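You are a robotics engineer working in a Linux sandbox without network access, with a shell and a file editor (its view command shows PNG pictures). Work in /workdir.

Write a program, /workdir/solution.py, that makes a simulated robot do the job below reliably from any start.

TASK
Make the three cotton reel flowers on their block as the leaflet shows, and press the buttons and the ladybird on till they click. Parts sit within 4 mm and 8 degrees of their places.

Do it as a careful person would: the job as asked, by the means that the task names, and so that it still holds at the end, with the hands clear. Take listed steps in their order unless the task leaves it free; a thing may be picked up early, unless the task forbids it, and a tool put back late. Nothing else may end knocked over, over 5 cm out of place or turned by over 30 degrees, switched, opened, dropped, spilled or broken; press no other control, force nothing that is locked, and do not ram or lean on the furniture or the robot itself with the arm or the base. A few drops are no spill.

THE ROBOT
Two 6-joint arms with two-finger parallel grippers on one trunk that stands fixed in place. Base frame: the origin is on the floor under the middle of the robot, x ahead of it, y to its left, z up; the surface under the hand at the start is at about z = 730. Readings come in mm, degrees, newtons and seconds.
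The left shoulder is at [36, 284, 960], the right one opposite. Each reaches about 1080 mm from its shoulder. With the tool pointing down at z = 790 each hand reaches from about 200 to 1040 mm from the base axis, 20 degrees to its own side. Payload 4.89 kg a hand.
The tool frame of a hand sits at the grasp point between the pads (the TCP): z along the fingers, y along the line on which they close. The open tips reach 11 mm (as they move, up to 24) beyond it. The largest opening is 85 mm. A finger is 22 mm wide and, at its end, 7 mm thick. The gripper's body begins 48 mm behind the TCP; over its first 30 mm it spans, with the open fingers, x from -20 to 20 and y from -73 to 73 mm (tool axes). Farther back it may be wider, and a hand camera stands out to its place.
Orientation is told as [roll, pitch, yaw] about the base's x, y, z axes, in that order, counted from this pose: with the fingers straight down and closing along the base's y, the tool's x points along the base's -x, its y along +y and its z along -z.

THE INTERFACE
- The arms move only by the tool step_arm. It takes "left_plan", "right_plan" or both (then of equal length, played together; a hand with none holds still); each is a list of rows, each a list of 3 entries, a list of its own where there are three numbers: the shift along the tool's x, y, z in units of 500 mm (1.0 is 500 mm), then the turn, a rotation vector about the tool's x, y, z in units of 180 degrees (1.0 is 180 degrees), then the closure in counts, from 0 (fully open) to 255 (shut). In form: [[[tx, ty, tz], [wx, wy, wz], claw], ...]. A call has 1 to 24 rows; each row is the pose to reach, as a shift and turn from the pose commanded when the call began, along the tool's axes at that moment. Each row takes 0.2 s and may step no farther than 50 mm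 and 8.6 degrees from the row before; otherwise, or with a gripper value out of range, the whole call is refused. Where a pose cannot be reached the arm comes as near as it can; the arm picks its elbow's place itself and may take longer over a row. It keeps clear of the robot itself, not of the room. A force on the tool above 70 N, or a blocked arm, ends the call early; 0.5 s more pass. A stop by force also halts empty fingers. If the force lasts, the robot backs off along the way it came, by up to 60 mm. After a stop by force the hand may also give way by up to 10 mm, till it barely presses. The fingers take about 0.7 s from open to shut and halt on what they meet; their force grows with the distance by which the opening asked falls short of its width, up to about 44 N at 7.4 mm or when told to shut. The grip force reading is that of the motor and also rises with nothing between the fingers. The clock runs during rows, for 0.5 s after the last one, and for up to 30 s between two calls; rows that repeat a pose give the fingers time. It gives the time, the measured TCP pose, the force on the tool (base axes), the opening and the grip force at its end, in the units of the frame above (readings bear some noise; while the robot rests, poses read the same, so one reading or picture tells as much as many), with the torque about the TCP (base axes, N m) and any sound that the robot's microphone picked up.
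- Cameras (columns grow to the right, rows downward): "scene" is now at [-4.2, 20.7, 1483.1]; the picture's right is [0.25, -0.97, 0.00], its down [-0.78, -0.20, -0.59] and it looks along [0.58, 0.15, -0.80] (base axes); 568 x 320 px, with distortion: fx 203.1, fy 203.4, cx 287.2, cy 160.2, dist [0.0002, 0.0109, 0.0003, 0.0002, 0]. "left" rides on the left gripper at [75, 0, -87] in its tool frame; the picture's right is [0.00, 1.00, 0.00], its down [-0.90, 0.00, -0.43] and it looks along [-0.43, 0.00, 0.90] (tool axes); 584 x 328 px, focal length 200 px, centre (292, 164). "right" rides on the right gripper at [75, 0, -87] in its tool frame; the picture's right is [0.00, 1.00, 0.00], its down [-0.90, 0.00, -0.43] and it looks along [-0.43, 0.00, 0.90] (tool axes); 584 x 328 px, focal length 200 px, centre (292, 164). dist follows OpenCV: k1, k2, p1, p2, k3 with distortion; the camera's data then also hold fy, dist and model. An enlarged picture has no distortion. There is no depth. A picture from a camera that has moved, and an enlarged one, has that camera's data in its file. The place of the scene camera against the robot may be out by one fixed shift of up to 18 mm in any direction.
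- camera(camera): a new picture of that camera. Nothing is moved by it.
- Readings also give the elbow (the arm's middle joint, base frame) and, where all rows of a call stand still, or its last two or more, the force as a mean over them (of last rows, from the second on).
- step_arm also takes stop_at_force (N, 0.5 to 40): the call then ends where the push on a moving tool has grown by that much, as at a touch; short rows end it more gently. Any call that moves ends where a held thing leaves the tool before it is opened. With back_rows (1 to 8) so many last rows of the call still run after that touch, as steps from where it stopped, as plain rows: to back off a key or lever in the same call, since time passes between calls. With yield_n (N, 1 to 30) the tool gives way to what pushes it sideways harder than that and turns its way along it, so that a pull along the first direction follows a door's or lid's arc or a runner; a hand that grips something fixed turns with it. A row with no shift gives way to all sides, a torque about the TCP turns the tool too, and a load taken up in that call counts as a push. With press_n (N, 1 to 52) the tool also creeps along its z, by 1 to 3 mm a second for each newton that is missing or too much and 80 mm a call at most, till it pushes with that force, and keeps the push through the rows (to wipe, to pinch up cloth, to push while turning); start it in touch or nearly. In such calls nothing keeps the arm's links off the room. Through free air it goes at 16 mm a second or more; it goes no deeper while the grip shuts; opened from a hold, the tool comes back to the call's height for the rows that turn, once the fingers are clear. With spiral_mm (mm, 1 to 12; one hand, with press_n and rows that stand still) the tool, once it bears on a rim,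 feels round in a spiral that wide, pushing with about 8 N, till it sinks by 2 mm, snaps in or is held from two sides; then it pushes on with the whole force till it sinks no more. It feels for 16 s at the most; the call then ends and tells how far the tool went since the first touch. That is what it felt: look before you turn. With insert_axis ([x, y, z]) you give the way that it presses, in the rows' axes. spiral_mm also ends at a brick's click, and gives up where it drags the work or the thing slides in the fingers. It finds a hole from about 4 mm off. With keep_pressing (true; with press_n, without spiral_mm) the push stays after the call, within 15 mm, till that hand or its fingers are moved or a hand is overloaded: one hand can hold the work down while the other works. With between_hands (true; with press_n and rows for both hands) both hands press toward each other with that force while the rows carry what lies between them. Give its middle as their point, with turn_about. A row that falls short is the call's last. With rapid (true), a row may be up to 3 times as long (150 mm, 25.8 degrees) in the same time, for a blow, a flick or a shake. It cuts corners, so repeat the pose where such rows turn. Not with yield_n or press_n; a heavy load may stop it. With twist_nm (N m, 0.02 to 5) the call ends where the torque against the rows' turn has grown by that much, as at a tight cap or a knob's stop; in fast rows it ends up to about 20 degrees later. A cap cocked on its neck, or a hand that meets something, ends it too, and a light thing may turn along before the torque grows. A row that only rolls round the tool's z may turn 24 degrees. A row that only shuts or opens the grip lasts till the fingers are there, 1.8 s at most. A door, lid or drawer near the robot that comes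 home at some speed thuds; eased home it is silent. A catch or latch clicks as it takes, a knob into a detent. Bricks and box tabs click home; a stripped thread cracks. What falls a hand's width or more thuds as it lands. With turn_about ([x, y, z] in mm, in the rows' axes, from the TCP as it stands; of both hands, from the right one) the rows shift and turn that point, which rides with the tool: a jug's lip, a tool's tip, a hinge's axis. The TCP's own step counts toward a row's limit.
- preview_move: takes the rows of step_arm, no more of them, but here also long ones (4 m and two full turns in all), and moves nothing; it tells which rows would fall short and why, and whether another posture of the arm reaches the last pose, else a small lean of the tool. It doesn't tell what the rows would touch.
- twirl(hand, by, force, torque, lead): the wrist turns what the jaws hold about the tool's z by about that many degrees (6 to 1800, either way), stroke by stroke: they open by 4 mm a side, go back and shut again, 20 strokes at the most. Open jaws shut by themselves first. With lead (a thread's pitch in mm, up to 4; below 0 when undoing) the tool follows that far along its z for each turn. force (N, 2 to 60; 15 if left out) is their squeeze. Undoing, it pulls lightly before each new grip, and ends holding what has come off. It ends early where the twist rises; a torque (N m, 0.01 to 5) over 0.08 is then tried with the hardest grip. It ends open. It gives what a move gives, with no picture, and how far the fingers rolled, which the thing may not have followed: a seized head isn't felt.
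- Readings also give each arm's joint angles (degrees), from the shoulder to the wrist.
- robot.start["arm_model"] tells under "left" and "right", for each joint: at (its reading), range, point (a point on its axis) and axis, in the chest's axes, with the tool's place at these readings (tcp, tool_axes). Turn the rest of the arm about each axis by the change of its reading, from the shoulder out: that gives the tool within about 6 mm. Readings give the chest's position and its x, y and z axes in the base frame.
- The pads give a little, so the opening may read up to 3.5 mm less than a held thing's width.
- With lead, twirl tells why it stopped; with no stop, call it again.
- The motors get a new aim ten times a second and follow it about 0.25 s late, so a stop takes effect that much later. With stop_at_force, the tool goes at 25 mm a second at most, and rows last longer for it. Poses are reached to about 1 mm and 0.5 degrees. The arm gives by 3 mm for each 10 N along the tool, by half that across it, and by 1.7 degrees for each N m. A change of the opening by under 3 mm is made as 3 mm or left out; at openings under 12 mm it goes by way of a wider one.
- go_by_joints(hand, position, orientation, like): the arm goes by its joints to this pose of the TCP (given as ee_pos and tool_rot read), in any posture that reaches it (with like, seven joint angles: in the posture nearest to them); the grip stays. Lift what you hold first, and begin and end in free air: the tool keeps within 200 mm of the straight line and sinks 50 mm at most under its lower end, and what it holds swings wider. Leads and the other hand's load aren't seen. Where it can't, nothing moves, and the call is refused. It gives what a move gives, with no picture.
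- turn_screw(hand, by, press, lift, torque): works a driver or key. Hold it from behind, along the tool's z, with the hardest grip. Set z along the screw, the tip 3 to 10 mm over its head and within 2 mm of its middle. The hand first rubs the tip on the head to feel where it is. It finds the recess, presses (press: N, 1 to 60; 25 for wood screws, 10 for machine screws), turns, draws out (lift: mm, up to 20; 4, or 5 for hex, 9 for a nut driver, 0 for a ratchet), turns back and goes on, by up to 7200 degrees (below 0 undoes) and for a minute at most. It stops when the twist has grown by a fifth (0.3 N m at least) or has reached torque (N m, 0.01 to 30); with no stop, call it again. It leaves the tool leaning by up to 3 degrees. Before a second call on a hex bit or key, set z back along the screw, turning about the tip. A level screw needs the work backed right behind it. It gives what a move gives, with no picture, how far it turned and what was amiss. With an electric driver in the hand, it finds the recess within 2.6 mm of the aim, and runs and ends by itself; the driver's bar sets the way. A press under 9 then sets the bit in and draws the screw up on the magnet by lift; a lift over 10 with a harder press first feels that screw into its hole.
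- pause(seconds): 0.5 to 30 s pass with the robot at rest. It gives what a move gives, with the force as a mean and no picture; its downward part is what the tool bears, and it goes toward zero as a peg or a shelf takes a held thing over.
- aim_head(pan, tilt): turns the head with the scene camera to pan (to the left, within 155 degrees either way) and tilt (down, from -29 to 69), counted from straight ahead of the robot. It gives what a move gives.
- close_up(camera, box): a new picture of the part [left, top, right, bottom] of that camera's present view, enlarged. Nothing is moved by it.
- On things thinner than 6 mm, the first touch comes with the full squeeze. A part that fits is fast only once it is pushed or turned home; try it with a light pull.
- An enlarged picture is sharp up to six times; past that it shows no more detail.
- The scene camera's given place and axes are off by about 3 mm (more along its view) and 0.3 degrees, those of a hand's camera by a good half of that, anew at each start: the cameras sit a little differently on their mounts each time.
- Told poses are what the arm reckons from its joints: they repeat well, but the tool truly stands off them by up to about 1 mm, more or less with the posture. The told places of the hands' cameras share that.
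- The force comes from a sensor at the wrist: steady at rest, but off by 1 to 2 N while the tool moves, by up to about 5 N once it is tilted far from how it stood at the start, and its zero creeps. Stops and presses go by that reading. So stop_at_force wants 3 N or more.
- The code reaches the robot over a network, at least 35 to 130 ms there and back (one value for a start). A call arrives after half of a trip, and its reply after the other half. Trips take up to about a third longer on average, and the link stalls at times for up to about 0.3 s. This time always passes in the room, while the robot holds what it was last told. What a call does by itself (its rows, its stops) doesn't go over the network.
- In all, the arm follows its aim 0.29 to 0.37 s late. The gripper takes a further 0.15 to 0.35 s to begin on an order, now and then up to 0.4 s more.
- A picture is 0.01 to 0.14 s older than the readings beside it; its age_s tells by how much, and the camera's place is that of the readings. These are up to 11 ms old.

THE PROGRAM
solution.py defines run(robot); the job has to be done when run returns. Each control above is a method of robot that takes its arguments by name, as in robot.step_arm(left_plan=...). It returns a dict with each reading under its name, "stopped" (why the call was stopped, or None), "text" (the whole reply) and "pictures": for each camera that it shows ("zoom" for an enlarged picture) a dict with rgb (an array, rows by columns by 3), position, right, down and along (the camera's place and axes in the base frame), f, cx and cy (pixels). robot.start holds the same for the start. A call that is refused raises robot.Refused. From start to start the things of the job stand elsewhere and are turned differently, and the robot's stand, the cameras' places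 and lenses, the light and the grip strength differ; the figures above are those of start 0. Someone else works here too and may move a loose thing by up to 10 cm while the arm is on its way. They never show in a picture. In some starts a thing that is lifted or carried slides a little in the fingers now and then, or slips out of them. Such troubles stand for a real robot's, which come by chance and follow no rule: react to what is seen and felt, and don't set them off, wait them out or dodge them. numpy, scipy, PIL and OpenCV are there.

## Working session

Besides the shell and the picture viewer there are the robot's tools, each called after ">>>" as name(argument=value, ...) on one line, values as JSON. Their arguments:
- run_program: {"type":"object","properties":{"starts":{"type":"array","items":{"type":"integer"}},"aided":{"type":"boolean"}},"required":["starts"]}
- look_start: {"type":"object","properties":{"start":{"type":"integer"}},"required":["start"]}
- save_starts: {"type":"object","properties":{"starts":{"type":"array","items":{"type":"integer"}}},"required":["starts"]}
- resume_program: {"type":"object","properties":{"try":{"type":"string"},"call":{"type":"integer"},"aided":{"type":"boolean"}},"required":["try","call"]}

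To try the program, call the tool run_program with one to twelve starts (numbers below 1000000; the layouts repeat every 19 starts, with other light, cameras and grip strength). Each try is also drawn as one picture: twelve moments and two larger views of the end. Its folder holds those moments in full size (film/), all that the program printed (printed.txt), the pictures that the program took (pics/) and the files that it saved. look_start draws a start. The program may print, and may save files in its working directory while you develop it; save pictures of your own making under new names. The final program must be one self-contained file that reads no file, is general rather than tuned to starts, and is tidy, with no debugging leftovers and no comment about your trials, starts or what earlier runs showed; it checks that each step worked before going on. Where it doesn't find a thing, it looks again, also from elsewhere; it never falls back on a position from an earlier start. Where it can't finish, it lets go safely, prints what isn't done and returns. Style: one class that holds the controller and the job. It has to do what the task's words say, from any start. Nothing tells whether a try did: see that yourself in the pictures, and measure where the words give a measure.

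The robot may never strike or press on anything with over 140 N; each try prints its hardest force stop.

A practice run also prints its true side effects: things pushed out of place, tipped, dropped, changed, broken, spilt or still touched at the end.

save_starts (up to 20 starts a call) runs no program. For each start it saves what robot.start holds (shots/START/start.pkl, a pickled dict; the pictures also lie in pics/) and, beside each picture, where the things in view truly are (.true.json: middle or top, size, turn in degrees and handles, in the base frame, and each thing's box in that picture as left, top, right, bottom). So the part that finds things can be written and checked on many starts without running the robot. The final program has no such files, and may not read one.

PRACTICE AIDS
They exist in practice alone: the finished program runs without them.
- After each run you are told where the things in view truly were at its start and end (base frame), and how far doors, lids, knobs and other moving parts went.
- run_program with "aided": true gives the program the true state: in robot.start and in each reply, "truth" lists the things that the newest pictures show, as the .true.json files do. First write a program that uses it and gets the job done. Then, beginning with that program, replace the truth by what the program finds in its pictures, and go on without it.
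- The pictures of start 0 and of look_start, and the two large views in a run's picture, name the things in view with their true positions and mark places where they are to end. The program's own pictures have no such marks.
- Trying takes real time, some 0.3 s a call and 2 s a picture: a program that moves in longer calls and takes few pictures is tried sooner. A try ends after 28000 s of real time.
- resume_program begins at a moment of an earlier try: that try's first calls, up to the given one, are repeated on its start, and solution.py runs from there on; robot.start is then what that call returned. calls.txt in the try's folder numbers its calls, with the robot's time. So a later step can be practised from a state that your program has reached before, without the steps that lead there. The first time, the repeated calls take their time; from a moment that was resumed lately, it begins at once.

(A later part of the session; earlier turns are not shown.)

```bash
cd /workdir && cat src/b_vis.py
```

```text
# ---------------------------------------------------------------- pictures

def camera_of(picture):
    pose = shift(*picture["position"])
    pose[:3, :3] = Rotation.from_matrix(np.c_[picture["right"], picture["down"], picture["along"]]).as_matrix()
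    return Record(pose=pose, focal=picture["f"], centre=np.array([picture["cx"], picture["cy"]]) - 0.5)


def make_view(picture):
    """A picture as log brightness and log colour ratios, with its camera."""
    logs = np.log(cv2.GaussianBlur(picture["rgb"].astype(np.float32), (0, 0), 0.9) + 5)
    return Record(**vars(camera_of(picture)), light=logs.mean(2), tint=logs[..., ::2] - logs[..., 1:2], maps={})


def depth_of(view, points):
    return (points - view.pose[:3, 3]) @ view.pose[:3, 2]


def project(view, points):
    local = (points - view.pose[:3, 3]) @ view.pose[:3, :3]
    return local[..., :2] / np.maximum(local[..., 2:], 1) * view.focal + view.centre


def rays(view, pixels):
    flat = (np.asarray(pixels, float) - view.centre) / view.focal
    return unit(np.concatenate([flat, np.ones_like(flat[..., :1])], -1) @ view.pose[:3, :3].T)


def at_height(view, pixels, height):
    along, eye = rays(view, pixels), view.pose[:3, 3]
    return eye + along * (height - eye[2]) / np.minimum(along[..., 2:], -0.02)


def meeting_point(views, pixels):
    across = [np.eye(3) - np.outer(ray, ray) for ray in map(rays, views, pixels)]
    return np.linalg.solve(sum(across), sum(a @ view.pose[:3, 3] for a, view in zip(across, views)))


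def sample(image, pixels):
    return ndimage.map_coordinates(image, [pixels[..., 1], pixels[..., 0]], order=1, mode="nearest")


def blank(image, view, points):
    cv2.fillConvexPoly(image, cv2.convexHull(np.clip(project(view, points), -4000, 4000).astype(np.int32)), 0)


def colour_cast(views):
    """By how much the wood in the middle of these views differs from its true colour."""
    tints = np.concatenate([view.tint[60:220, 150:430].reshape(-1, 2) for view in views])
    wood = tints[(tints[:, 0] > 0.1) & (tints[:, 1] < -0.1)]
    return (np.median(wood, 0) - WOOD if len(wood) else np.zeros(2)).astype(np.float32)


def likeness(view, colour):
    """Positive where a view shows the colour."""
    if colour not in view.maps:
        low, high, least = HUES[colour]
        low, high = np.radians([low, high])
        red, blue = view.tint[..., 0], view.tint[..., 1]
        if colour == "orange":  # wood in shadow comes close to orange
            least = np.interp(view.light, (3.0, 4.0, 4.5, 5.0), (0.88, 0.79, 0.6, 0.5))
        sides = np.minimum(blue * np.cos(low) - red * np.sin(low), red * np.sin(high) - blue * np.cos(high))
        view.maps[colour] = np.minimum(np.hypot(red, blue) - least, 3 * sides).astype(np.float32)
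    return view.maps[colour]


def clumps(view, colour, height, free=True, gap=0.0):
    """The patches of a colour, joined across small gaps, measured as if they lay at a height."""
    strength = likeness(view, colour)
    mask = (strength > 0) & (np.asarray(free) > 0)
    drop = view.pose[2, 3] - height
    if gap:
        mask = ndimage.binary_opening(mask, np.ones((2, 2)))
    labels = ndimage.label(ndimage.maximum_filter(mask, 2 * int(gap * view.focal / drop / 2) + 1))[0] * mask
    found = []
    for number, box in enumerate(ndimage.find_objects(labels), 1):
        pixels = np.argwhere(labels[box] == number)[:, ::-1] + (box[1].start, box[0].start)
        if len(pixels) < 10:
            continue
        points = at_height(view, pixels, height)
        areas = depth_of(view, points) ** 3 / view.focal ** 2 / drop
        middle = areas @ points / areas.sum()
        across = unit(np.cross(UP, middle - view.pose[:3, 3] + 1e-6))
        found.append(Record(view=view, colour=colour, points=points, middle=middle, pixel=project(view, middle),
                            area=areas.sum(), breadth=np.ptp(points @ across),
                            box=cv2.minAreaRect(points[:, :2].astype(np.float32)),
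                            vivid=np.percentile(strength[pixels[:, 1], pixels[:, 0]], 90),
                            cut=pixels.min() == 0 or (pixels.max(0) + 1 == mask.shape[::-1]).any()))
    return found


# ---------------------------------------------------------------- the block and the room

def whole_leaves(view, height):
    """The leaves painted on the block that a close view shows in full."""
    leaves = [leaf for leaf in clumps(view, "green", height) if 85 < leaf.area < 140 and max(leaf.box[1]) < 30 and not leaf.cut]
    usual = np.percentile([leaf.area for leaf in leaves] or [1], 65)
    return [leaf for leaf in leaves if abs(leaf.area / usual - 1) < 0.07]


def match_leaves(leaves, slack=4.0):
    """The block pose that explains most of these leaves, and about how many it explains."""
    best, most = None, 0
    spots = np.array([complex(*leaf.middle[:2]) for leaf in leaves])
    model = LEAVES[:, 0] + 1j * LEAVES[:, 1]
    for a, b in itertools.combinations(spots, 2):
        for c, d in itertools.permutations(model, 2):
            if abs(c - d) > 60 and abs(abs(a - b) - abs(c - d)) < slack:
                spin = np.exp(1j * np.angle((a - b) / (c - d)))
                middle = (a + b - spin * (c + d)) / 2
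                misfit = abs((middle + spin * model)[:, None] - spots).min(1)
                score = np.maximum(1 - (misfit / slack / 2) ** 2, 0).sum()
                if score > most:
                    best = shift(middle.real, middle.imag, leaves[0].middle[2]) @ turn(z=np.degrees(np.angle(spin)))
                    most = score
    return best, most


def pair_leaves(leaves, block, slack):
    """Each leaf that lies near one of the block's, with that one's place on the block."""
    distances = [norm(carry(block, LEAVES) - leaf.middle) for leaf in leaves]
    return [(leaf, LEAVES[d.argmin()]) for leaf, d in zip(leaves, distances) if d.min() < slack]


def leaf_misses(pairs, block):
    return np.ravel([(at_height(leaf.view, leaf.pixel, block[2, 3]) - carry(block, place))[:2] for leaf, place in pairs])


def mosaic(tiles, table, grain=1.5):
    """Joins views taken from one place into a single one that looks straight down."""
    pose = shift(*tiles[0].pose[:3, 3]) @ turn(z=-90) @ turn(x=180)
    view = Record(pose=pose, focal=(pose[2, 3] - table) / grain, centre=np.zeros(2), maps={})
    view.centre = -project(view, np.array([1000, 880, table]))
    points = at_height(view, np.dstack(np.meshgrid(np.arange(1400 // grain), np.arange(800 // grain))), table)
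    joined, best = np.zeros(points.shape, np.float32), np.zeros(points.shape[:2])
    for tile in tiles:
        pixels = project(tile, points).astype(np.float32)
        margin = np.minimum(pixels, np.array(tile.light.shape[::-1]) - 1 - pixels).min(2)
        better = margin > best
        joined[better] = cv2.remap(np.dstack([tile.light, tile.tint]), pixels, None, cv2.INTER_LINEAR)[better]
        best = np.maximum(best, margin)
    view.light, view.tint = joined[..., 0], joined[..., 1:]
    return view


def paleness(view):
    """+1 on paper and boards, -1 on wood, 0 where it is too dark to tell."""
    return (np.clip((0.2 - view.tint @ unit(WOOD)) / 0.1, -1, 1) * (view.light > 3.3)).astype(np.float32)


def border(corners, counts, inset):
    """Points so far inside a flat outline, so many along each of its sides."""
    sides = zip(corners, np.roll(corners, -1, 0), np.roll(corners, -2, 0), counts)
    return np.vstack([np.linspace(a, b, count + 2)[1:-1] + inset * unit(c - b) for a, b, c, count in sides])


def best_placing(view, image, inner, outer, xs, ys, table):
    """The level pose at which an image is highest at the inner points and lowest at the outer ones."""
    points = np.vstack([inner, outer])
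    signs = np.r_[np.ones(len(inner)) / len(inner), -np.ones(len(outer)) / len(outer)]
    axes = xs, ys, np.arange(-12, 13, 4)
    for blur, step in ((4, 2.5), (1.5, 0.8), (1, 0)):
        x, y, yaw = (grid.reshape(-1, 1) for grid in np.meshgrid(*axes))
        level = (points[:, 0] + 1j * points[:, 1]) * np.exp(1j * np.radians(yaw)) + x + 1j * y
        world = np.dstack([level.real, level.imag, np.broadcast_to(points[:, 2] + table, level.shape)])
        k = (sample(cv2.GaussianBlur(image, (0, 0), blur), project(view, world)) @ signs).argmax()
        axes = [values[k, 0] + np.arange(-4, 5) * step * scale for values, scale in ((x, 1), (y, 1), (yaw, 0.4))]
    return shift(x[k, 0], y[k, 0], table) @ turn(z=yaw[k, 0])


def find_leaflet(view, table):
    """The pose of the middle of the leaflet's lower edge."""
    foot = np.vstack([LEAFLET[:2], LEAFLET[[1, 0]] + 0.35 * (LEAFLET[2] - LEAFLET[1])])
    inner = np.vstack([border(foot, (16, 7, 0, 7), 5), border(foot, (10, 0, 0, 0), 45)])
    outer = border(foot, (16, 7, 0, 7), -5)
    return best_placing(view, paleness(view), inner, outer, np.arange(450, 860, 8), np.arange(-150, 450, 8), table)


def find_boards(view, leaflet):
    image = paleness(view)
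    blank(image, view, carry(leaflet, LEAFLET))
    inner = np.vstack([border(BOARD, (7, 9, 7, 9), 6), border(BOARD, (3, 3, 3, 3), 50)])
    outer = border(BOARD, (7, 9, 7, 9), -6)
    x, y, table = leaflet[:3, 3]
    return [best_placing(view, image, inner, outer, np.arange(x - 270, x - 20, 8), y + side * np.arange(150, 420, 8), table)
            for side in SIDES.values()]


def table_mask(view, leaflet):
    """Where a view shows the table, less the leaflet."""
    outside = np.ones(view.light.shape, np.uint8)
    blank(outside, view, carry(leaflet, TABLE_TOP))
    mask = 1 - outside
    blank(mask, view, carry(leaflet, LEAFLET * (1, 1.02, 1) - (4, 0, 0)))
    return mask


def size_up(clump, table):
    """Gives a clump its rough middle, its length if it is a stem, and the prism that keeps the hand off it."""
    view, eye = clump.view, clump.view.pose[:3, 3]
    (x, y), (long, short), angle = clump.box
    lying = shift(x, y) @ turn(z=angle), 4, long / 2, short / 2
    clump.foot, clump.length = None, max(long, short) + PIN_LENGTH
    if clump.area > 4000:
        clump.prism = prism(lying[0], table + 70, *lying[1:])
    elif clump.colour == "green":
        points = at_height(view, project(view, clump.points), table + RACK_HEIGHT)
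        spans = norm((points - eye)[:, :2])
        clump.prism = prism(lying[0], table + 20, *lying[1:])
        if clump.breadth < 16:  # it points away from the camera, as an upright thing does
            clump.foot = points[spans < spans.min() + 8].mean(0)
            top = eye[2] - (eye[2] - clump.foot[2]) * (spans.min() + 8) / spans.max() + PIN_LENGTH
            clump.length = top - (clump.foot[2] - 20)
            clump.middle = np.r_[clump.foot[:2], (top + clump.foot[2]) / 2]
            clump.prism = prism(shift(*clump.foot), top + 8, 10)
    elif clump.colour not in ("red", "yellow") and clump.breadth < 37:
        clump.middle = at_height(view, clump.pixel, table + 22)
        clump.prism = prism(shift(*clump.middle), table + 52, 24)
    else:
        clump.prism = prism(shift(*clump.middle), table + 28, max(clump.breadth / 2 + 6, 15))
    return clump


def unlikeness(clump, shape):
    """How badly a clump suits a shape; up to about 1 for the part itself."""
    if clump.colour != shape.colour or clump.area > 4000:
        return np.inf
    if shape.kind == "stem":
        return abs(clump.length - shape.height) / 14
    return abs(np.log(clump.area / shape.area)) + 2 * abs(np.log(max(clump.breadth, 1) / shape.breadth))


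# ---------------------------------------------------------------- fitting parts to pictures

def draw(shape, pose, view, scale=1.0):
    """Paints a shape's labels as the view would show them; also gives each solid's outline."""
    eye = np.r_[carry(inverse(pose), view.pose[:3, 3]), 1]
    behind = [piece.plane is not None and piece.plane @ eye < 0 for piece in shape.solids]
    order = [p for p, b in zip(shape.solids, behind) if b][::-1] + [p for p, b in zip(shape.solids, behind) if not b]
    labels, outlines = np.zeros((np.array(view.light.shape) * scale).astype(int), np.uint8), []
    for piece in order:
        pixels = (project(view, carry(pose, piece.points)) + 0.5) * scale - 0.5
        hull = cv2.convexHull(pixels.astype(np.float32), returnPoints=False)[:, 0]
        cv2.fillConvexPoly(labels, np.round(np.clip(pixels[hull], -4000, 4000) * 16).astype(np.int32), piece.label, shift=4)
        outlines.append((piece.label, piece.points[hull]))
    return labels, outlines


def outline_points(shape, pose, view):
    """Points on a shape's visible outlines: their pixels, outward normals and the labels on either side."""
    labels, outlines = draw(shape, pose, view)
    points, onward, inner = [], [], []
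    for label, loop in outlines:
        loop = np.vstack([loop, loop[:1]])
        length = np.r_[0, np.cumsum(norm(np.diff(loop, axis=0)))]
        marks = np.arange(0.5, length[-1] - 0.5, shape.spacing)
        before, here, after = (np.stack([np.interp(marks + d, length, c) for c in loop.T], 1) for d in (-0.4, 0, 0.4))
        points.append(here)
        onward.append(here + after - before)
        inner.append(np.full(len(marks), label))
    points, onward, inner = np.vstack(points), np.vstack(onward), np.concatenate(inner)
    pixels = project(view, carry(pose, points))
    normal = unit(project(view, carry(pose, onward)) - pixels) @ [[0, -1], [1, 0]]
    inside, outer = (ndimage.map_coordinates(labels, (pixels + d * normal).T[::-1], order=0, cval=UNSEEN) for d in (-1.6, 2.2))
    keep = (inside == inner) & (outer != inner) & (outer != UNSEEN)
    return [values[keep] for values in (points, pixels, normal, inner, outer)]


def find_edges(shape, pose, view, reach):
    """Pairs the outline points with the nearest edge of the right kind in the picture."""
    points, pixels, normal, inner, outer = outline_points(shape, pose, view)
    if not len(points):
        return None
    size = np.maximum(depth_of(view, carry(pose, points)), 20) / view.focal
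    span, rim = np.ceil((reach + 1.5) / np.median(size)) + 1, int(1.5 / np.median(size))
    steps = np.arange(-span, span + 0.1, 0.5)
    track = pixels[:, None] + steps[:, None] * normal[:, None]
    own = sample(likeness(view, shape.colour), track)
    profiles = -own, sample(view.light, track), sample(view.tint[..., 0], track), sample(view.tint[..., 1], track)
    fading, light, red, blue = (6 * ndimage.gaussian_filter1d(p, 1.5, order=1, mode="nearest") for p in profiles)
    change = np.sqrt(light ** 2 / 3 + red ** 2 + blue ** 2)
    behind, beyond = (ndimage.maximum_filter1d(own, 2 * rim + 1, origin=origin) > -0.05 for origin in (rim, -rim))
    leaving, entering = (np.sqrt(change * np.clip(sign * fading, 0, change)) for sign in (1, -1))
    strength = np.select([(inner == OWN)[:, None], (inner == DARK)[:, None], (outer == OWN)[:, None]],
                         [leaving * behind, light / 2, entering * beyond], change)
    peak = (strength * np.exp(-0.5 * (steps * size[:, None] / reach) ** 2))[:, 3:-3].argmax(1) + 3
    left, top, right = (strength[np.arange(len(peak)), peak + d] for d in (-2, 0, 2))
    offset = steps[peak] + np.clip((right - left) / np.maximum(4 * top - 2 * left - 2 * right, 1e-6), -1, 1)
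    return Record(view=view, points=points, normal=normal * size[:, None], found=pixels + offset[:, None] * normal,
                  weight=np.clip(top / 0.12 - 0.3, 0, 1))


def edge_misses(edges, pose):
    return np.concatenate([((project(e.view, carry(pose, e.points)) - e.found) * e.normal).sum(1) for e in edges])


def refine(shape, pose, views, reach=3.0, spread=(20, 20, 20, 60, 60, 60), pivot=None):
    """Moves a pose till the shape's outlines lie on the pictures' edges; gives it with the share of them that do.
    The spread says how far it may well be off, along and about the pivot's axes."""
    pivot = pose @ shift(z=shape.height / 2) if pivot is None else pivot
    rest, change, prior = inverse(pivot) @ pose, np.zeros(6), 1.0 / np.square(spread)

    def moved(by):
        return pivot @ shift(*by[:3]) @ turn(*by[3:]) @ rest

    for within in np.geomspace(reach, 0.5, 5 if reach <= 3 else 7):
        edges = [e for e in (find_edges(shape, moved(change), view, within) for view in views) if e]
        if not edges:
            return pose, 0.0
        weight = np.concatenate([e.weight for e in edges])
        for _ in range(4):
            error = edge_misses(edges, moved(change))
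            slope = np.stack([edge_misses(edges, moved(change + 0.01 * d)) - error for d in np.eye(6)], 1) / 0.01
            trusted = slope.T * weight / (1 + (4 * error / within) ** 2)
            change = change - np.linalg.solve(trusted @ slope + np.diag(prior), trusted @ error + prior * change)
    return moved(change), float(np.mean(weight * (abs(edge_misses(edges, moved(change))) < 0.45)))


def patch(shape, view, near, scale):
    """The mask of the shape's colour round a place, reduced by a scale."""
    mask = cv2.resize(likeness(view, shape.colour), None, fx=scale, fy=scale, interpolation=cv2.INTER_AREA) > 0
    labels, count = ndimage.label(mask)
    if not count:
        return None
    numbers = np.arange(1, count + 1)
    middles = np.array(ndimage.center_of_mass(mask, labels, numbers))[:, ::-1]
    reach = np.hypot(shape.radius, shape.height / 2) * scale * view.focal / depth_of(view, near)
    nearness = np.exp(-(norm(middles - project(view, near) * scale) / reach) ** 2)
    chief = np.argmax(ndimage.sum(mask, labels, numbers) * nearness)
    return np.isin(labels, numbers[norm(middles - middles[chief]) < reach])


def search(shape, views, near, scale=0.3):
    """Finds the pose of a compact part from several views, whichever way it lies; gives it with its quality."""
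    showing = [(view, mask) for view in views for mask in [patch(shape, view, near, scale)] if mask is not None]
    if len(showing) < 2:
        return None, 0.0
    largest = max(mask.sum() for _, mask in showing)
    showing.sort(key=lambda pair: -pair[1].sum())
    coloured, masks = zip(*showing[:2], *(pair for pair in showing[2:] if pair[1].sum() > largest / 5))
    middles = [np.argwhere(mask).mean(0)[::-1] for mask in masks]
    middle = meeting_point(coloured, [(m + 0.5) / scale - 0.5 for m in middles])

    def overlap(pose):
        shares, aims = [], []
        for view, mask, seen in zip(coloured, masks, middles):
            pixels = np.argwhere(draw(shape, pose, view, scale)[0] == OWN)[:, ::-1]
            slide = seen - pixels.mean(0) if len(pixels) else np.zeros(2)
            common = sample(mask.astype(np.float32), pixels + slide).sum()
            shares.append(common / (len(pixels) + mask.sum() - common))
            aims.append(project(view, middle_of(shape, pose)) + slide / scale)
        return np.mean(shares), shift(*meeting_point(coloured, aims) - middle_of(shape, pose)) @ pose

    def best_spin(pose, step):
        return max((overlap(pose @ turn(z=spin)) for spin in np.arange(0, shape.period or 1, step)), key=lambda o: o[0])

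    results = []
    tilts = {"reel": (20, 90), "flower": (20, 162, 180), "button": (35, 90, 145, 180), "ladybird": (32, 90, 150, 180)}
    for tilt in (0,) + tilts[shape.kind]:
        headings = range(0, 360 if tilt % 180 else 1, 20 if tilt == 90 else 45)
        guesses = [shift(*middle) @ turn(z=heading) @ turn(y=tilt) @ shift(z=-shape.height / 2) for heading in headings]
        pose = max((best_spin(guess, min(shape.period / 5, 30) or 1) for guess in guesses), key=lambda o: o[0])[1]
        pose, share = refine(shape, pose, views)
        if shape.kind == "ladybird":
            pose, share = refine(shape, best_spin(pose, 10)[1], views)
        results.append((pose, share * overlap(pose)[0]))
    return max(results, key=lambda result: result[1])


def trace_stem(shape, views, near, table, grain=2.5):
    """Finds a standing or lying stem as the space that is green in every view; gives its pose and quality."""
    axes = [np.arange(-90, 91, grain) + near[0], np.arange(-90, 91, grain) + near[1], np.arange(0, 200, grain) + table]
    points = np.stack(np.meshgrid(*axes, indexing="ij"), -1)
    green = np.all([sample(np.pad(likeness(view, "green"), 1), project(view, points) + 1) > 0 for view in views], 0)
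    labels, count = ndimage.label(green, np.ones((3, 3, 3)))
    bodies = [body for body in (points[labels == n] for n in range(1, count + 1)) if norm(np.ptp(body, axis=0)) > 45]
    if not bodies:
        return None, 0.0
    body = min(bodies, key=lambda b: norm(b - near).min())
    middle = body.mean(0)
    axis = np.linalg.svd(body - middle, full_matrices=False)[2][0]
    results = []
    for way in [axis * np.sign(axis[2])] if abs(axis[2]) > 0.8 else [axis, -axis]:
        shoulder = middle + way * (((body - middle) @ way).max() - 5 * abs(way[2]))
        rough = refine(shape, shift(*shoulder) @ turn(*tilt_to(way)) @ shift(z=PIN_LENGTH - shape.height), views, 6)[0]
        pose, share = max((refine(shape, rough @ shift(z=z), views) for z in (0, -6, 6)), key=lambda fit: fit[1])
        spare = ((body - pose[:3, 3]) @ way).min()  # the rack hides the foot of a stem that stands in it
        if abs(spare - (20 if way[2] > 0.8 else 0)) < 13:
            results.append((pose, share))
    return max(results, key=lambda result: result[1], default=(None, 0.0))
```

```bash
cd /workdir && sed -n 1,420p src/c_job.py
```

```text
# ---------------------------------------------------------------- the controller and the job

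class FlowerMaker:
    """Works with one hand at a time while the other is parked. A step that goes wrong raises RuntimeError."""

    def __init__(self, robot):
        self.robot = robot
        self.state = robot.start
        self.shoulder = np.add(robot.start["arm_model"]["left"]["point"][0], robot.start["chest position"])
        self.cameras = {name: camera_of(picture) for name, picture in robot.start["pictures"].items()}
        self.mounts = {hand: np.eye(4) for hand in SIDES}
        self.scene_shift = np.zeros(3)
        self.casts = {}
        self.hand, self.opening = "left", WIDE
        self.table, self.doubt, self.wall_margin = 730.0, 25.0, 0.0
        self.block = self.leaflet = None
        self.boards, self.rack, self.things = [], [], []
        self.parts = leaflet_steps()
        self.part = self.parts[0]
        self.held = None

    # ------------------------------------------------------------ reach and room

    def tcp(self):
        pose = shift(*self.state[self.hand + "_ee_pos"])
        pose[:3, :3] = Rotation.from_euler("xyz", self.state[self.hand + "_tool_rot"], degrees=True).as_matrix()
        return pose @ DOWN

    def arm(self, hand, pose):
        """The arm's posture at a tool pose: wrist roll, stretch and points on its links; None if it has none."""
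        mirror = np.array([1.0, SIDES[hand], 1.0])
        x, _, z, point = pose[:3].T * mirror
        wrist = point - 242 * z
        offset = wrist - self.shoulder
        if norm(offset[:2]) < 200:
            return None
        heading = np.arctan2(offset[1], offset[0]) + np.arcsin(134 / norm(offset[:2]))
        ahead = np.array([np.cos(heading), np.sin(heading), 0])
        across = np.array([-ahead[1], ahead[0], 0])
        link = unit(np.cross(z, across))
        knuckle = wrist - 100 * link
        out, up = (knuckle - self.shoulder) @ ahead, knuckle[2] - self.shoulder[2]
        stretch = np.hypot(out, up)
        if not 140 < stretch < 813 or abs(z @ across) > 0.9:
            return None
        rise = np.arctan2(up, out) + np.arccos((425 ** 2 + stretch ** 2 - 392 ** 2) / (850 * stretch))
        elbow = self.shoulder + 425 * (np.cos(rise) * ahead + np.sin(rise) * UP)
        links = np.vstack([np.linspace(elbow, knuckle + 134 * across, 5),
                           [knuckle + 67 * across, knuckle - 20 * link, wrist + 20 * link, wrist - 20 * z]])
        roll = np.degrees(np.arctan2(np.cross(link, x) @ z, -link @ x)) * SIDES[hand]
        return Record(roll=roll, stretch=stretch, links=links * mirror)

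    def obstacles(self, floor=0.0):
        """All that the arm keeps clear of, as prisms; a floor fills the room up to that height over the table."""
        table, leaflet = self.table, self.leaflet
        prisms = [prism(leaflet, table + floor, 5000),
                  prism(leaflet @ shift(x=FAR_WALL + 100), 3000, self.wall_margin, 100, 2000),
                  prism(leaflet @ shift(y=LEFT_WALL + 100), 3000, self.wall_margin, 2000, 100)]
        prisms += [prism(leaflet @ shift(x=96 + 5.6 * k), table + 22.1 * (k + 1), 0, 96 - 5.6 * k, 210) for k in range(12)]
        prisms += [prism(board, table + BOARD_HEIGHT, 0, 140, 100) for board in self.boards]
        prisms += self.rack + [thing.prism for thing in self.things]
        if self.block is not None:
            prisms.append(prism(self.block, self.block[2, 3], 0, 125, 44))
            for part in self.parts:
                if part.placed:
                    seat = self.block @ part.seat
                    prisms.append(prism(seat, seat[2, 3] + part.shape.height, part.shape.radius))
        return np.array(prisms) + self.doubt * np.eye(8)[6]

    def clearance(self, hand, pose, opening, obstacles, load=None):
        """The least gap between the obstacles and the arm at a tool pose; -inf if it can't get there."""
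        arm = self.arm(hand, pose)
        if arm is None or abs(arm.roll) > 174:
            return -np.inf
        spheres = hand_spheres(opening) if load is None else np.vstack([hand_spheres(opening), load])
        points = np.vstack([carry(pose, spheres[:, :3]), arm.links])
        return (gaps(points, obstacles) - np.r_[spheres[:, 3], np.full(len(arm.links), 65)]).min()

    def load(self):
        """The held part as spheres in the tool's frame."""
        if self.held is None:
            return None
        shape = self.held.part.shape
        count = int(shape.height / shape.radius / 2) + 1
        centres = carry(inverse(self.held.grip), np.outer((np.arange(count) + 0.5) * shape.height / count, UP))
        return np.c_[centres, np.full(count, np.hypot(shape.radius, shape.height / count / 2))]

    def awkwardness(self, hand, pose):
        """A cost that grows toward the limits of the arm; inf too near them."""
        arm = self.arm(hand, pose)
        if arm is None or not 150 < arm.stretch < 803 or abs(arm.roll) > 168:
            return np.inf
        return (arm.roll / 120) ** 4 + max(220 - arm.stretch, arm.stretch - 760, 0) / 20

    def strain(self, hand, pose, opening, obstacles, rise):
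        """The cost of working at a pose that is reached from so high above; inf where there is no room."""
        if pose[2, 2] > -0.28:
            return np.inf
        room = self.clearance(hand, shift(z=9) @ pose, opening, obstacles)
        touch = self.clearance(hand, pose, opening, obstacles) if room > 0 else -np.inf
        if touch < -1.5:
            return np.inf
        posture = max(self.awkwardness(hand, pose), self.awkwardness(hand, shift(z=rise) @ pose))
        return (4 - 4 * touch) * (touch < 0.2) + 0.5 * max(10 - room, 0) + posture

    # ------------------------------------------------------------ moving

    def line(self, start, end, stride=45.0):
        """Poses from one to another in steps that a row may take, turning the way the wrist is free to."""
        (tilt, yaw), (last_tilt, last_yaw) = split(start @ DOWN), split(end @ DOWN)
        spin, tip = wrap(last_yaw - yaw), last_tilt - tilt
        first, last = self.arm(self.hand, start), self.arm(self.hand, end)
        if first and last:
            spin += 360 * round((last.roll - first.roll - spin) / 360)
        angle = np.hypot(spin, norm(tip)) + 0.5 * min(abs(spin), norm(tip))
        count = int(max(norm(end[:3, 3] - start[:3, 3]) / stride, angle / 8)) + 1
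        return [shift(*(start + t * (end - start))[:3, 3]) @ turn(*tilt + t * tip) @ turn(z=yaw + t * spin) @ DOWN
                for t in np.arange(1, count + 1) / count]

    def rows(self, base, poses):
        claw, rows, last = round(255 * (1 - self.opening / WIDE)), [], np.zeros(3)
        for pose in poses:
            step = inverse(base) @ pose
            short = rotvec(step)
            last = min((short, short - 360 * unit(short)), key=lambda vector: norm(vector - last))
            rows.append([list(step[:3, 3] / 500), list(last / 180), claw])
        return {self.hand + "_plan": rows}

    def follow(self, poses, **options):
        """Runs through poses; False if something stopped the arm."""
        base = self.tcp()
        for first in range(0, len(poses), 20):
            chunk = poses[first:first + 20]
            self.state = self.robot.step_arm(**self.rows(base, chunk), **options)
            sounds = self.state["text"].partition("heard:")[2].partition("\n")[0]
            if "snap" in sounds or "click" in sounds:
                self.part.loose = False
            if self.held and self.state[self.hand + "_opening"] < self.held.width / 2:
                self.held = None
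                self.part.placed = norm((self.tcp() - self.block @ self.part.seat)[:2, 3]) < 35  # it may be on its seat
                raise RuntimeError("it slipped out of the fingers")
            if self.state["stopped"]:
                return False
            base = chunk[-1]
        return True

    def move(self, goal, stride=45.0, **options):
        return self.follow(self.line(self.tcp(), goal, stride) + [goal], **options)

    def feel(self, goal, stride=4.0, force=5.0):
        """Moves slowly and stops at a touch; gives how far it stayed from the goal."""
        self.move(goal, stride, stop_at_force=force)
        return norm(goal[:3, 3] - self.tcp()[:3, 3])

    def line_up(self, goal):
        """Creeps onto a pose that is near."""
        self.move(goal, 5.0)
        for _ in range(4):
            error = goal[:3, 3] - self.tcp()[:3, 3]
            if norm(error[:2]) < 0.3:
                break
            self.follow([shift(*0.7 * error) @ self.tcp()] * 2)

    def set_opening(self, opening):
        self.opening = opening
        self.follow([self.tcp()] * 2)

    def crossing(self, start, goal, obstacles):
        """The corners of the lowest clear way up, across and down."""
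        opening, load = self.held.width if self.held else self.opening, self.load()
        for height in np.arange(min(start[2, 3], goal[2, 3]), 1250, 20):
            way = [shift(z=max(height - pose[2, 3], 0)) @ pose for pose in (start, goal)]
            if all(self.clearance(self.hand, pose, opening, obstacles, load) > 12 for pose in way[:1] + self.line(*way, 20)):
                return way + [goal]
        return None

    def route(self, goal):
        """The poses of a clear way to a goal that the robot says it can take, or None."""
        start, obstacles = self.tcp(), self.obstacles(floor=55)
        detour = tool((470, 200 * SIDES[self.hand], 1090), 0)
        for stops in ([start, goal], [start, detour, goal]):
            legs = [self.crossing(a, b, obstacles) for a, b in zip(stops, stops[1:])]
            if all(legs):
                corners = [start] + sum(legs, [])
                poses = [pose for a, b in zip(corners, corners[1:]) if not np.allclose(a, b) for pose in self.line(a, b) + [b]]
                if self.allowed(poses + [goal]):
                    return poses + [goal]
        return None

    def allowed(self, poses):
        try:
            reply = self.robot.preview_move(**self.rows(self.tcp(), poses[::-max(len(poses) // 24 + 1, 2)][::-1]))
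        except self.robot.Refused:
            return False
        return "fall short" not in reply["text"]

    def travel(self, goal):
        """Goes to a pose round all obstacles; False if there is no way."""
        poses = self.route(goal)
        if poses is None:
            return False
        if not self.follow(poses) or norm(self.tcp()[:3, 3] - goal[:3, 3]) > 5:
            self.wall_margin += 15
            raise RuntimeError("the arm was held up on its way")
        return True

    def park(self):
        """Takes the working hand up and back, out of the other's way and of the head camera's view."""
        goal = tool((300, 290 * SIDES[self.hand], 1400), 0)
        if norm(self.tcp()[:3, 3] - goal[:3, 3]) < 10 or self.leaflet is not None and self.travel(goal):
            return
        x, y, z = self.tcp()[:3, 3]
        if z < 980:
            self.feel(shift(z=980 - z) @ self.tcp(), 5.0, 15.0)
        self.move(tool((min(x, 500), np.clip(y, -350, 350), 1150), 0))
        self.move(goal)

    def use(self, hand):
        if hand != self.hand:
            self.park()
            self.hand, self.opening = hand, WIDE

    # ------------------------------------------------------------ looking

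    def view(self, point=None, half=None, camera=None):
        """A view from the working hand: the whole one, or one enlarged to so many mm round a point."""
        camera = camera or self.hand
        lens = self.cameras[camera]
        if camera in SIDES:
            lens.pose = self.tcp() @ MOUNT @ self.mounts[camera]
        if point is None:
            view = make_view(self.robot.camera(camera=camera)["pictures"][camera])
        else:
            size = self.robot.start["pictures"][camera]["rgb"].shape[1::-1]
            reach = np.array([1.78, 1]) * half * lens.focal / max(depth_of(lens, point), 50)
            centre = np.clip(project(lens, point), 0, size)
            box = np.clip([centre - reach, centre + reach], 0, size).ravel().tolist()
            view = make_view(self.robot.close_up(camera=camera, box=box)["pictures"]["zoom"])
        if camera in SIDES:
            view.pose[:3, 3] = self.tcp()[:3, 3] - view.pose[:3, :3] @ inverse(MOUNT)[:3, 3]
            view.pose = view.pose @ self.mounts[camera]
        else:
            view.pose[:3, 3] += self.scene_shift
        view.tint -= self.casts.get(camera, 0)
        return view

    def balance(self, camera, views):
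        cast = colour_cast(views)
        self.casts[camera] = self.casts.get(camera, 0) + cast
        for view in views:
            view.tint -= cast

    def viewpoints(self, point, spots, liking):
        """Sets of clear tool poses that have a point at these spots, or as much farther off as is needed."""
        obstacles, load = self.obstacles(), self.load()
        screens = obstacles[(norm(obstacles[:, :2] - point[:2]) > 20) | (obstacles[:, 7] < point[2])]
        opening = self.held.width if self.held else WIDE
        leans = [(0, upright(self.tcp() @ DOWN) @ DOWN @ turn(y=lean)) for lean in (0, 25, -20)]
        options = []
        for number, (_, first) in enumerate(leans if liking is None else [(0, liking)] + leans[:1]):
            for spin, scale in itertools.product(range(-150, 181, 30), (1, 1.25, 1.55, 1.9, 2.3, 2.8)):
                aim = shift(*point) @ turn(z=spin) @ shift(*-first[:3, 3]) @ first
                poses = [aim @ shift(*-CAMERA_PLACE - (spot - CAMERA_PLACE) * scale) for spot in spots]
                if all(self.clearance(self.hand, pose, opening, obstacles, load) > 14 for pose in poses):
                    sights = [np.linspace(point, carry(pose, CAMERA_PLACE), 25)[4:] for pose in poses]
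                    hidden = sum(gaps(sight, screens).min() < 6 for sight in sights)
                    cost = 3 * scale + abs(spin) / 100 + 2 * bool(number) + 2 * hidden
                    options.append((cost + max(self.awkwardness(self.hand, pose) for pose in poses), poses))
        return [poses for _, poses in ranked(options)]

    def visit(self, point, spots, liking=None):
        """Takes the hand to places from which its camera sees a point, and yields at each."""
        seen = 0
        for poses in self.viewpoints(point, spots, liking)[:8]:
            for pose in sorted(poses, key=lambda p: norm(p[:3, 3] - self.tcp()[:3, 3])):
                if not self.travel(pose):
                    break
                seen += 1
                yield
            if seen >= len(spots):
                return

    def look(self, point, half, spots=AROUND):
        """Views of a point from several places, with whichever empty hand can get there."""
        for hand in sorted(SIDES, key=lambda name: (130 - point[1]) * SIDES[name] - 300 * (name == self.hand)):
            self.use(hand)
            self.opening = WIDE
            views = [self.view(point, half) for _ in self.visit(point, spots)]
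            if len(views) >= 2:
                return views
        raise RuntimeError("no hand can look at it")

    def overview(self):
        """The table from above, put together from views of the head camera."""
        self.park()
        tiles = [self.view(np.array([540, y, self.table]), 240, "scene") for y in (560, 280, 0, -260)]
        if "scene" not in self.casts:
            self.balance("scene", tiles)
        return mosaic(tiles, self.table)

    def distant_leaves(self, view):
        found = clumps(view, "green", self.table + BLOCK_HEIGHT, table_mask(view, self.leaflet))
        return [leaf for leaf in found if 45 < leaf.area < 220 and max(leaf.box[1]) < 35]

    def loose_things(self, view):
        """The coloured things that a view shows on the table, apart from the parts that are fitted."""
        free = table_mask(view, self.leaflet)
        for part in self.parts:
            if part.placed:
                radius = part.shape.radius + 9
                blank(free, view, carry(self.block @ part.seat, lathe([(radius, -4), (radius, part.shape.height + 4)])))
        found = [clump for colour in HUES for clump in clumps(view, colour, self.table + 14, free, 4.0)]
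        return [size_up(clump, self.table) for clump in found
                if clump.vivid > 0.19 and clump.area > 120 and (clump.colour != "green" or max(clump.box[1]) > 50)]

    def survey(self, view=None):
        """Notes where the block and the loose things are now."""
        view = view or self.overview()
        block, count = match_leaves(self.distant_leaves(view))
        if count > 5.5 and (self.block is None or norm(carry(block, LEAVES) - carry(self.block, LEAVES)).max() > 20):
            self.block = block
        self.things = self.loose_things(view)

    def map_room(self):
        """Finds the leaflet, which also tells where the walls are, the two boards and the rack of stems."""
        view = self.overview()
        self.leaflet = find_leaflet(view, self.table)
        self.boards = find_boards(view, self.leaflet)
        self.survey(view)
        feet = [thing.foot - self.leaflet[:3, 3] for thing in self.things if thing.foot is not None]
        self.rack = [prism(shift(*foot) @ self.leaflet, self.table + RACK_HEIGHT, 4, 15, 32) for foot in feet]

    def find_block(self, views):
        """Measures the block by its leaves, wherever it has gone; False if they don't show."""
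        leaves = [whole_leaves(view, self.table + BLOCK_HEIGHT) for view in views]
        block, every = self.block, sum(leaves, [])
        if block is None or len(pair_leaves(every, block, 5)) < 0.7 * len(every):
            block, count = max(map(match_leaves, leaves), key=lambda match: match[1], default=(None, 0))
            if count < 5.5:
                return False
        pairs = pair_leaves(every, block, 5)
        if len(pairs) < 3:
            return False
        fit = least_squares(lambda by: np.r_[leaf_misses(pairs, block @ shift(*by[:2]) @ turn(z=by[2])), 0.05 * by],
                            np.zeros(3), loss="soft_l1", f_scale=0.3).x
        self.block = block @ shift(*fit[:2]) @ turn(z=fit[2])
        return True

    def calibrate(self, hand):
        """Finds how a hand's camera sits on its mount from views of the block; False if they disagree."""
        self.use(hand)
        centre, side, views = self.block[:3, 3], SIDES[hand], []
        for yaw, lean in ((0, -25), (0, 0), (-60 * side, 25), (-100 * side, 0), (100 * side, 0), (120 * side, 25)):
            for pose in (tool(centre, yaw * share, lean) @ shift(z=-far) for far in (110, 170) for share in (1, 0.6)):
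                clear = self.clearance(self.hand, pose, WIDE, self.obstacles()) > 14
                if clear and self.awkwardness(self.hand, pose) < 3 and self.travel(pose):
                    views.append(self.view(centre, 120))
                    break
        if len(views) < 3:
            return False
        self.balance(self.hand, views)
        leaves = [whole_leaves(view, centre[2]) for view in views]
        block, count = max(map(match_leaves, leaves), key=lambda match: match[1])
        pairs = pair_leaves(sum(leaves, []), block, 12) if count > 5 else []
        if len(pairs) < 15:
            return False
        told = [view.pose for view in views]

        def misfit(x):
            for view, pose in zip(views, told):
                view.pose = pose @ shift(*x[:3]) @ turn(*x[3:6])
            return np.r_[leaf_misses(pairs, block @ shift(*x[6:9]) @ turn(z=x[9])), 0.1 * x[:3], x[3:6], 0.3 * x[8]]

        x = least_squares(misfit, np.zeros(10), loss="soft_l1", f_scale=0.3).x
        if np.percentile(abs(misfit(x)), 85) > 0.6:
            return False
        self.mounts[self.hand] = self.mounts[self.hand] @ shift(*x[:3]) @ turn(*x[3:6])
        self.block = block @ shift(*x[6:9]) @ turn(z=x[9])
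        self.table = self.block[2, 3] - BLOCK_HEIGHT
        return True

    def align_scene(self):
        """Finds the shift of the head camera that lays its view of the leaves on the measured block; False if none does."""
        leaves = self.distant_leaves(self.overview())
        block, count = match_leaves(leaves)
        if count < 5.5:
            return False
        pairs, view = pair_leaves(leaves, block, 5), leaves[0].view
        told = view.pose

        def misfit(by):
            view.pose = shift(*by) @ told
            return np.r_[leaf_misses(pairs, self.block), 0.05 * by]

        by = least_squares(misfit, np.zeros(3), loss="soft_l1").x
        if norm(by) > 35:
            return False
        self.scene_shift, self.doubt = self.scene_shift + by, 0.0
        return True

    def sweep(self):
        """Yields wide views of the whole table from the hand cameras."""
        for y, x in itertools.product((0, -260, -420, 260, 480), (-200, -20)):
            point = carry(self.leaflet, (x, y, 0))
            self.use("left" if point[1] > 130 else "right")
            self.opening = WIDE
            for _ in self.visit(point + 130 * UP, AROUND[:1] * (0.3, 0, 1)):
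                yield self.view()

    def prepare(self):
        """Finds the block and tunes all three cameras on it."""
        self.use("right")
        for _ in range(3):
            self.map_room()
            found = self.block is not None or any(self.find_block([view]) for view in self.sweep())
            if found and self.calibrate("right") and self.calibrate("left") and self.align_scene():
                self.map_room()
                return
        raise RuntimeError("the block was not found")
```

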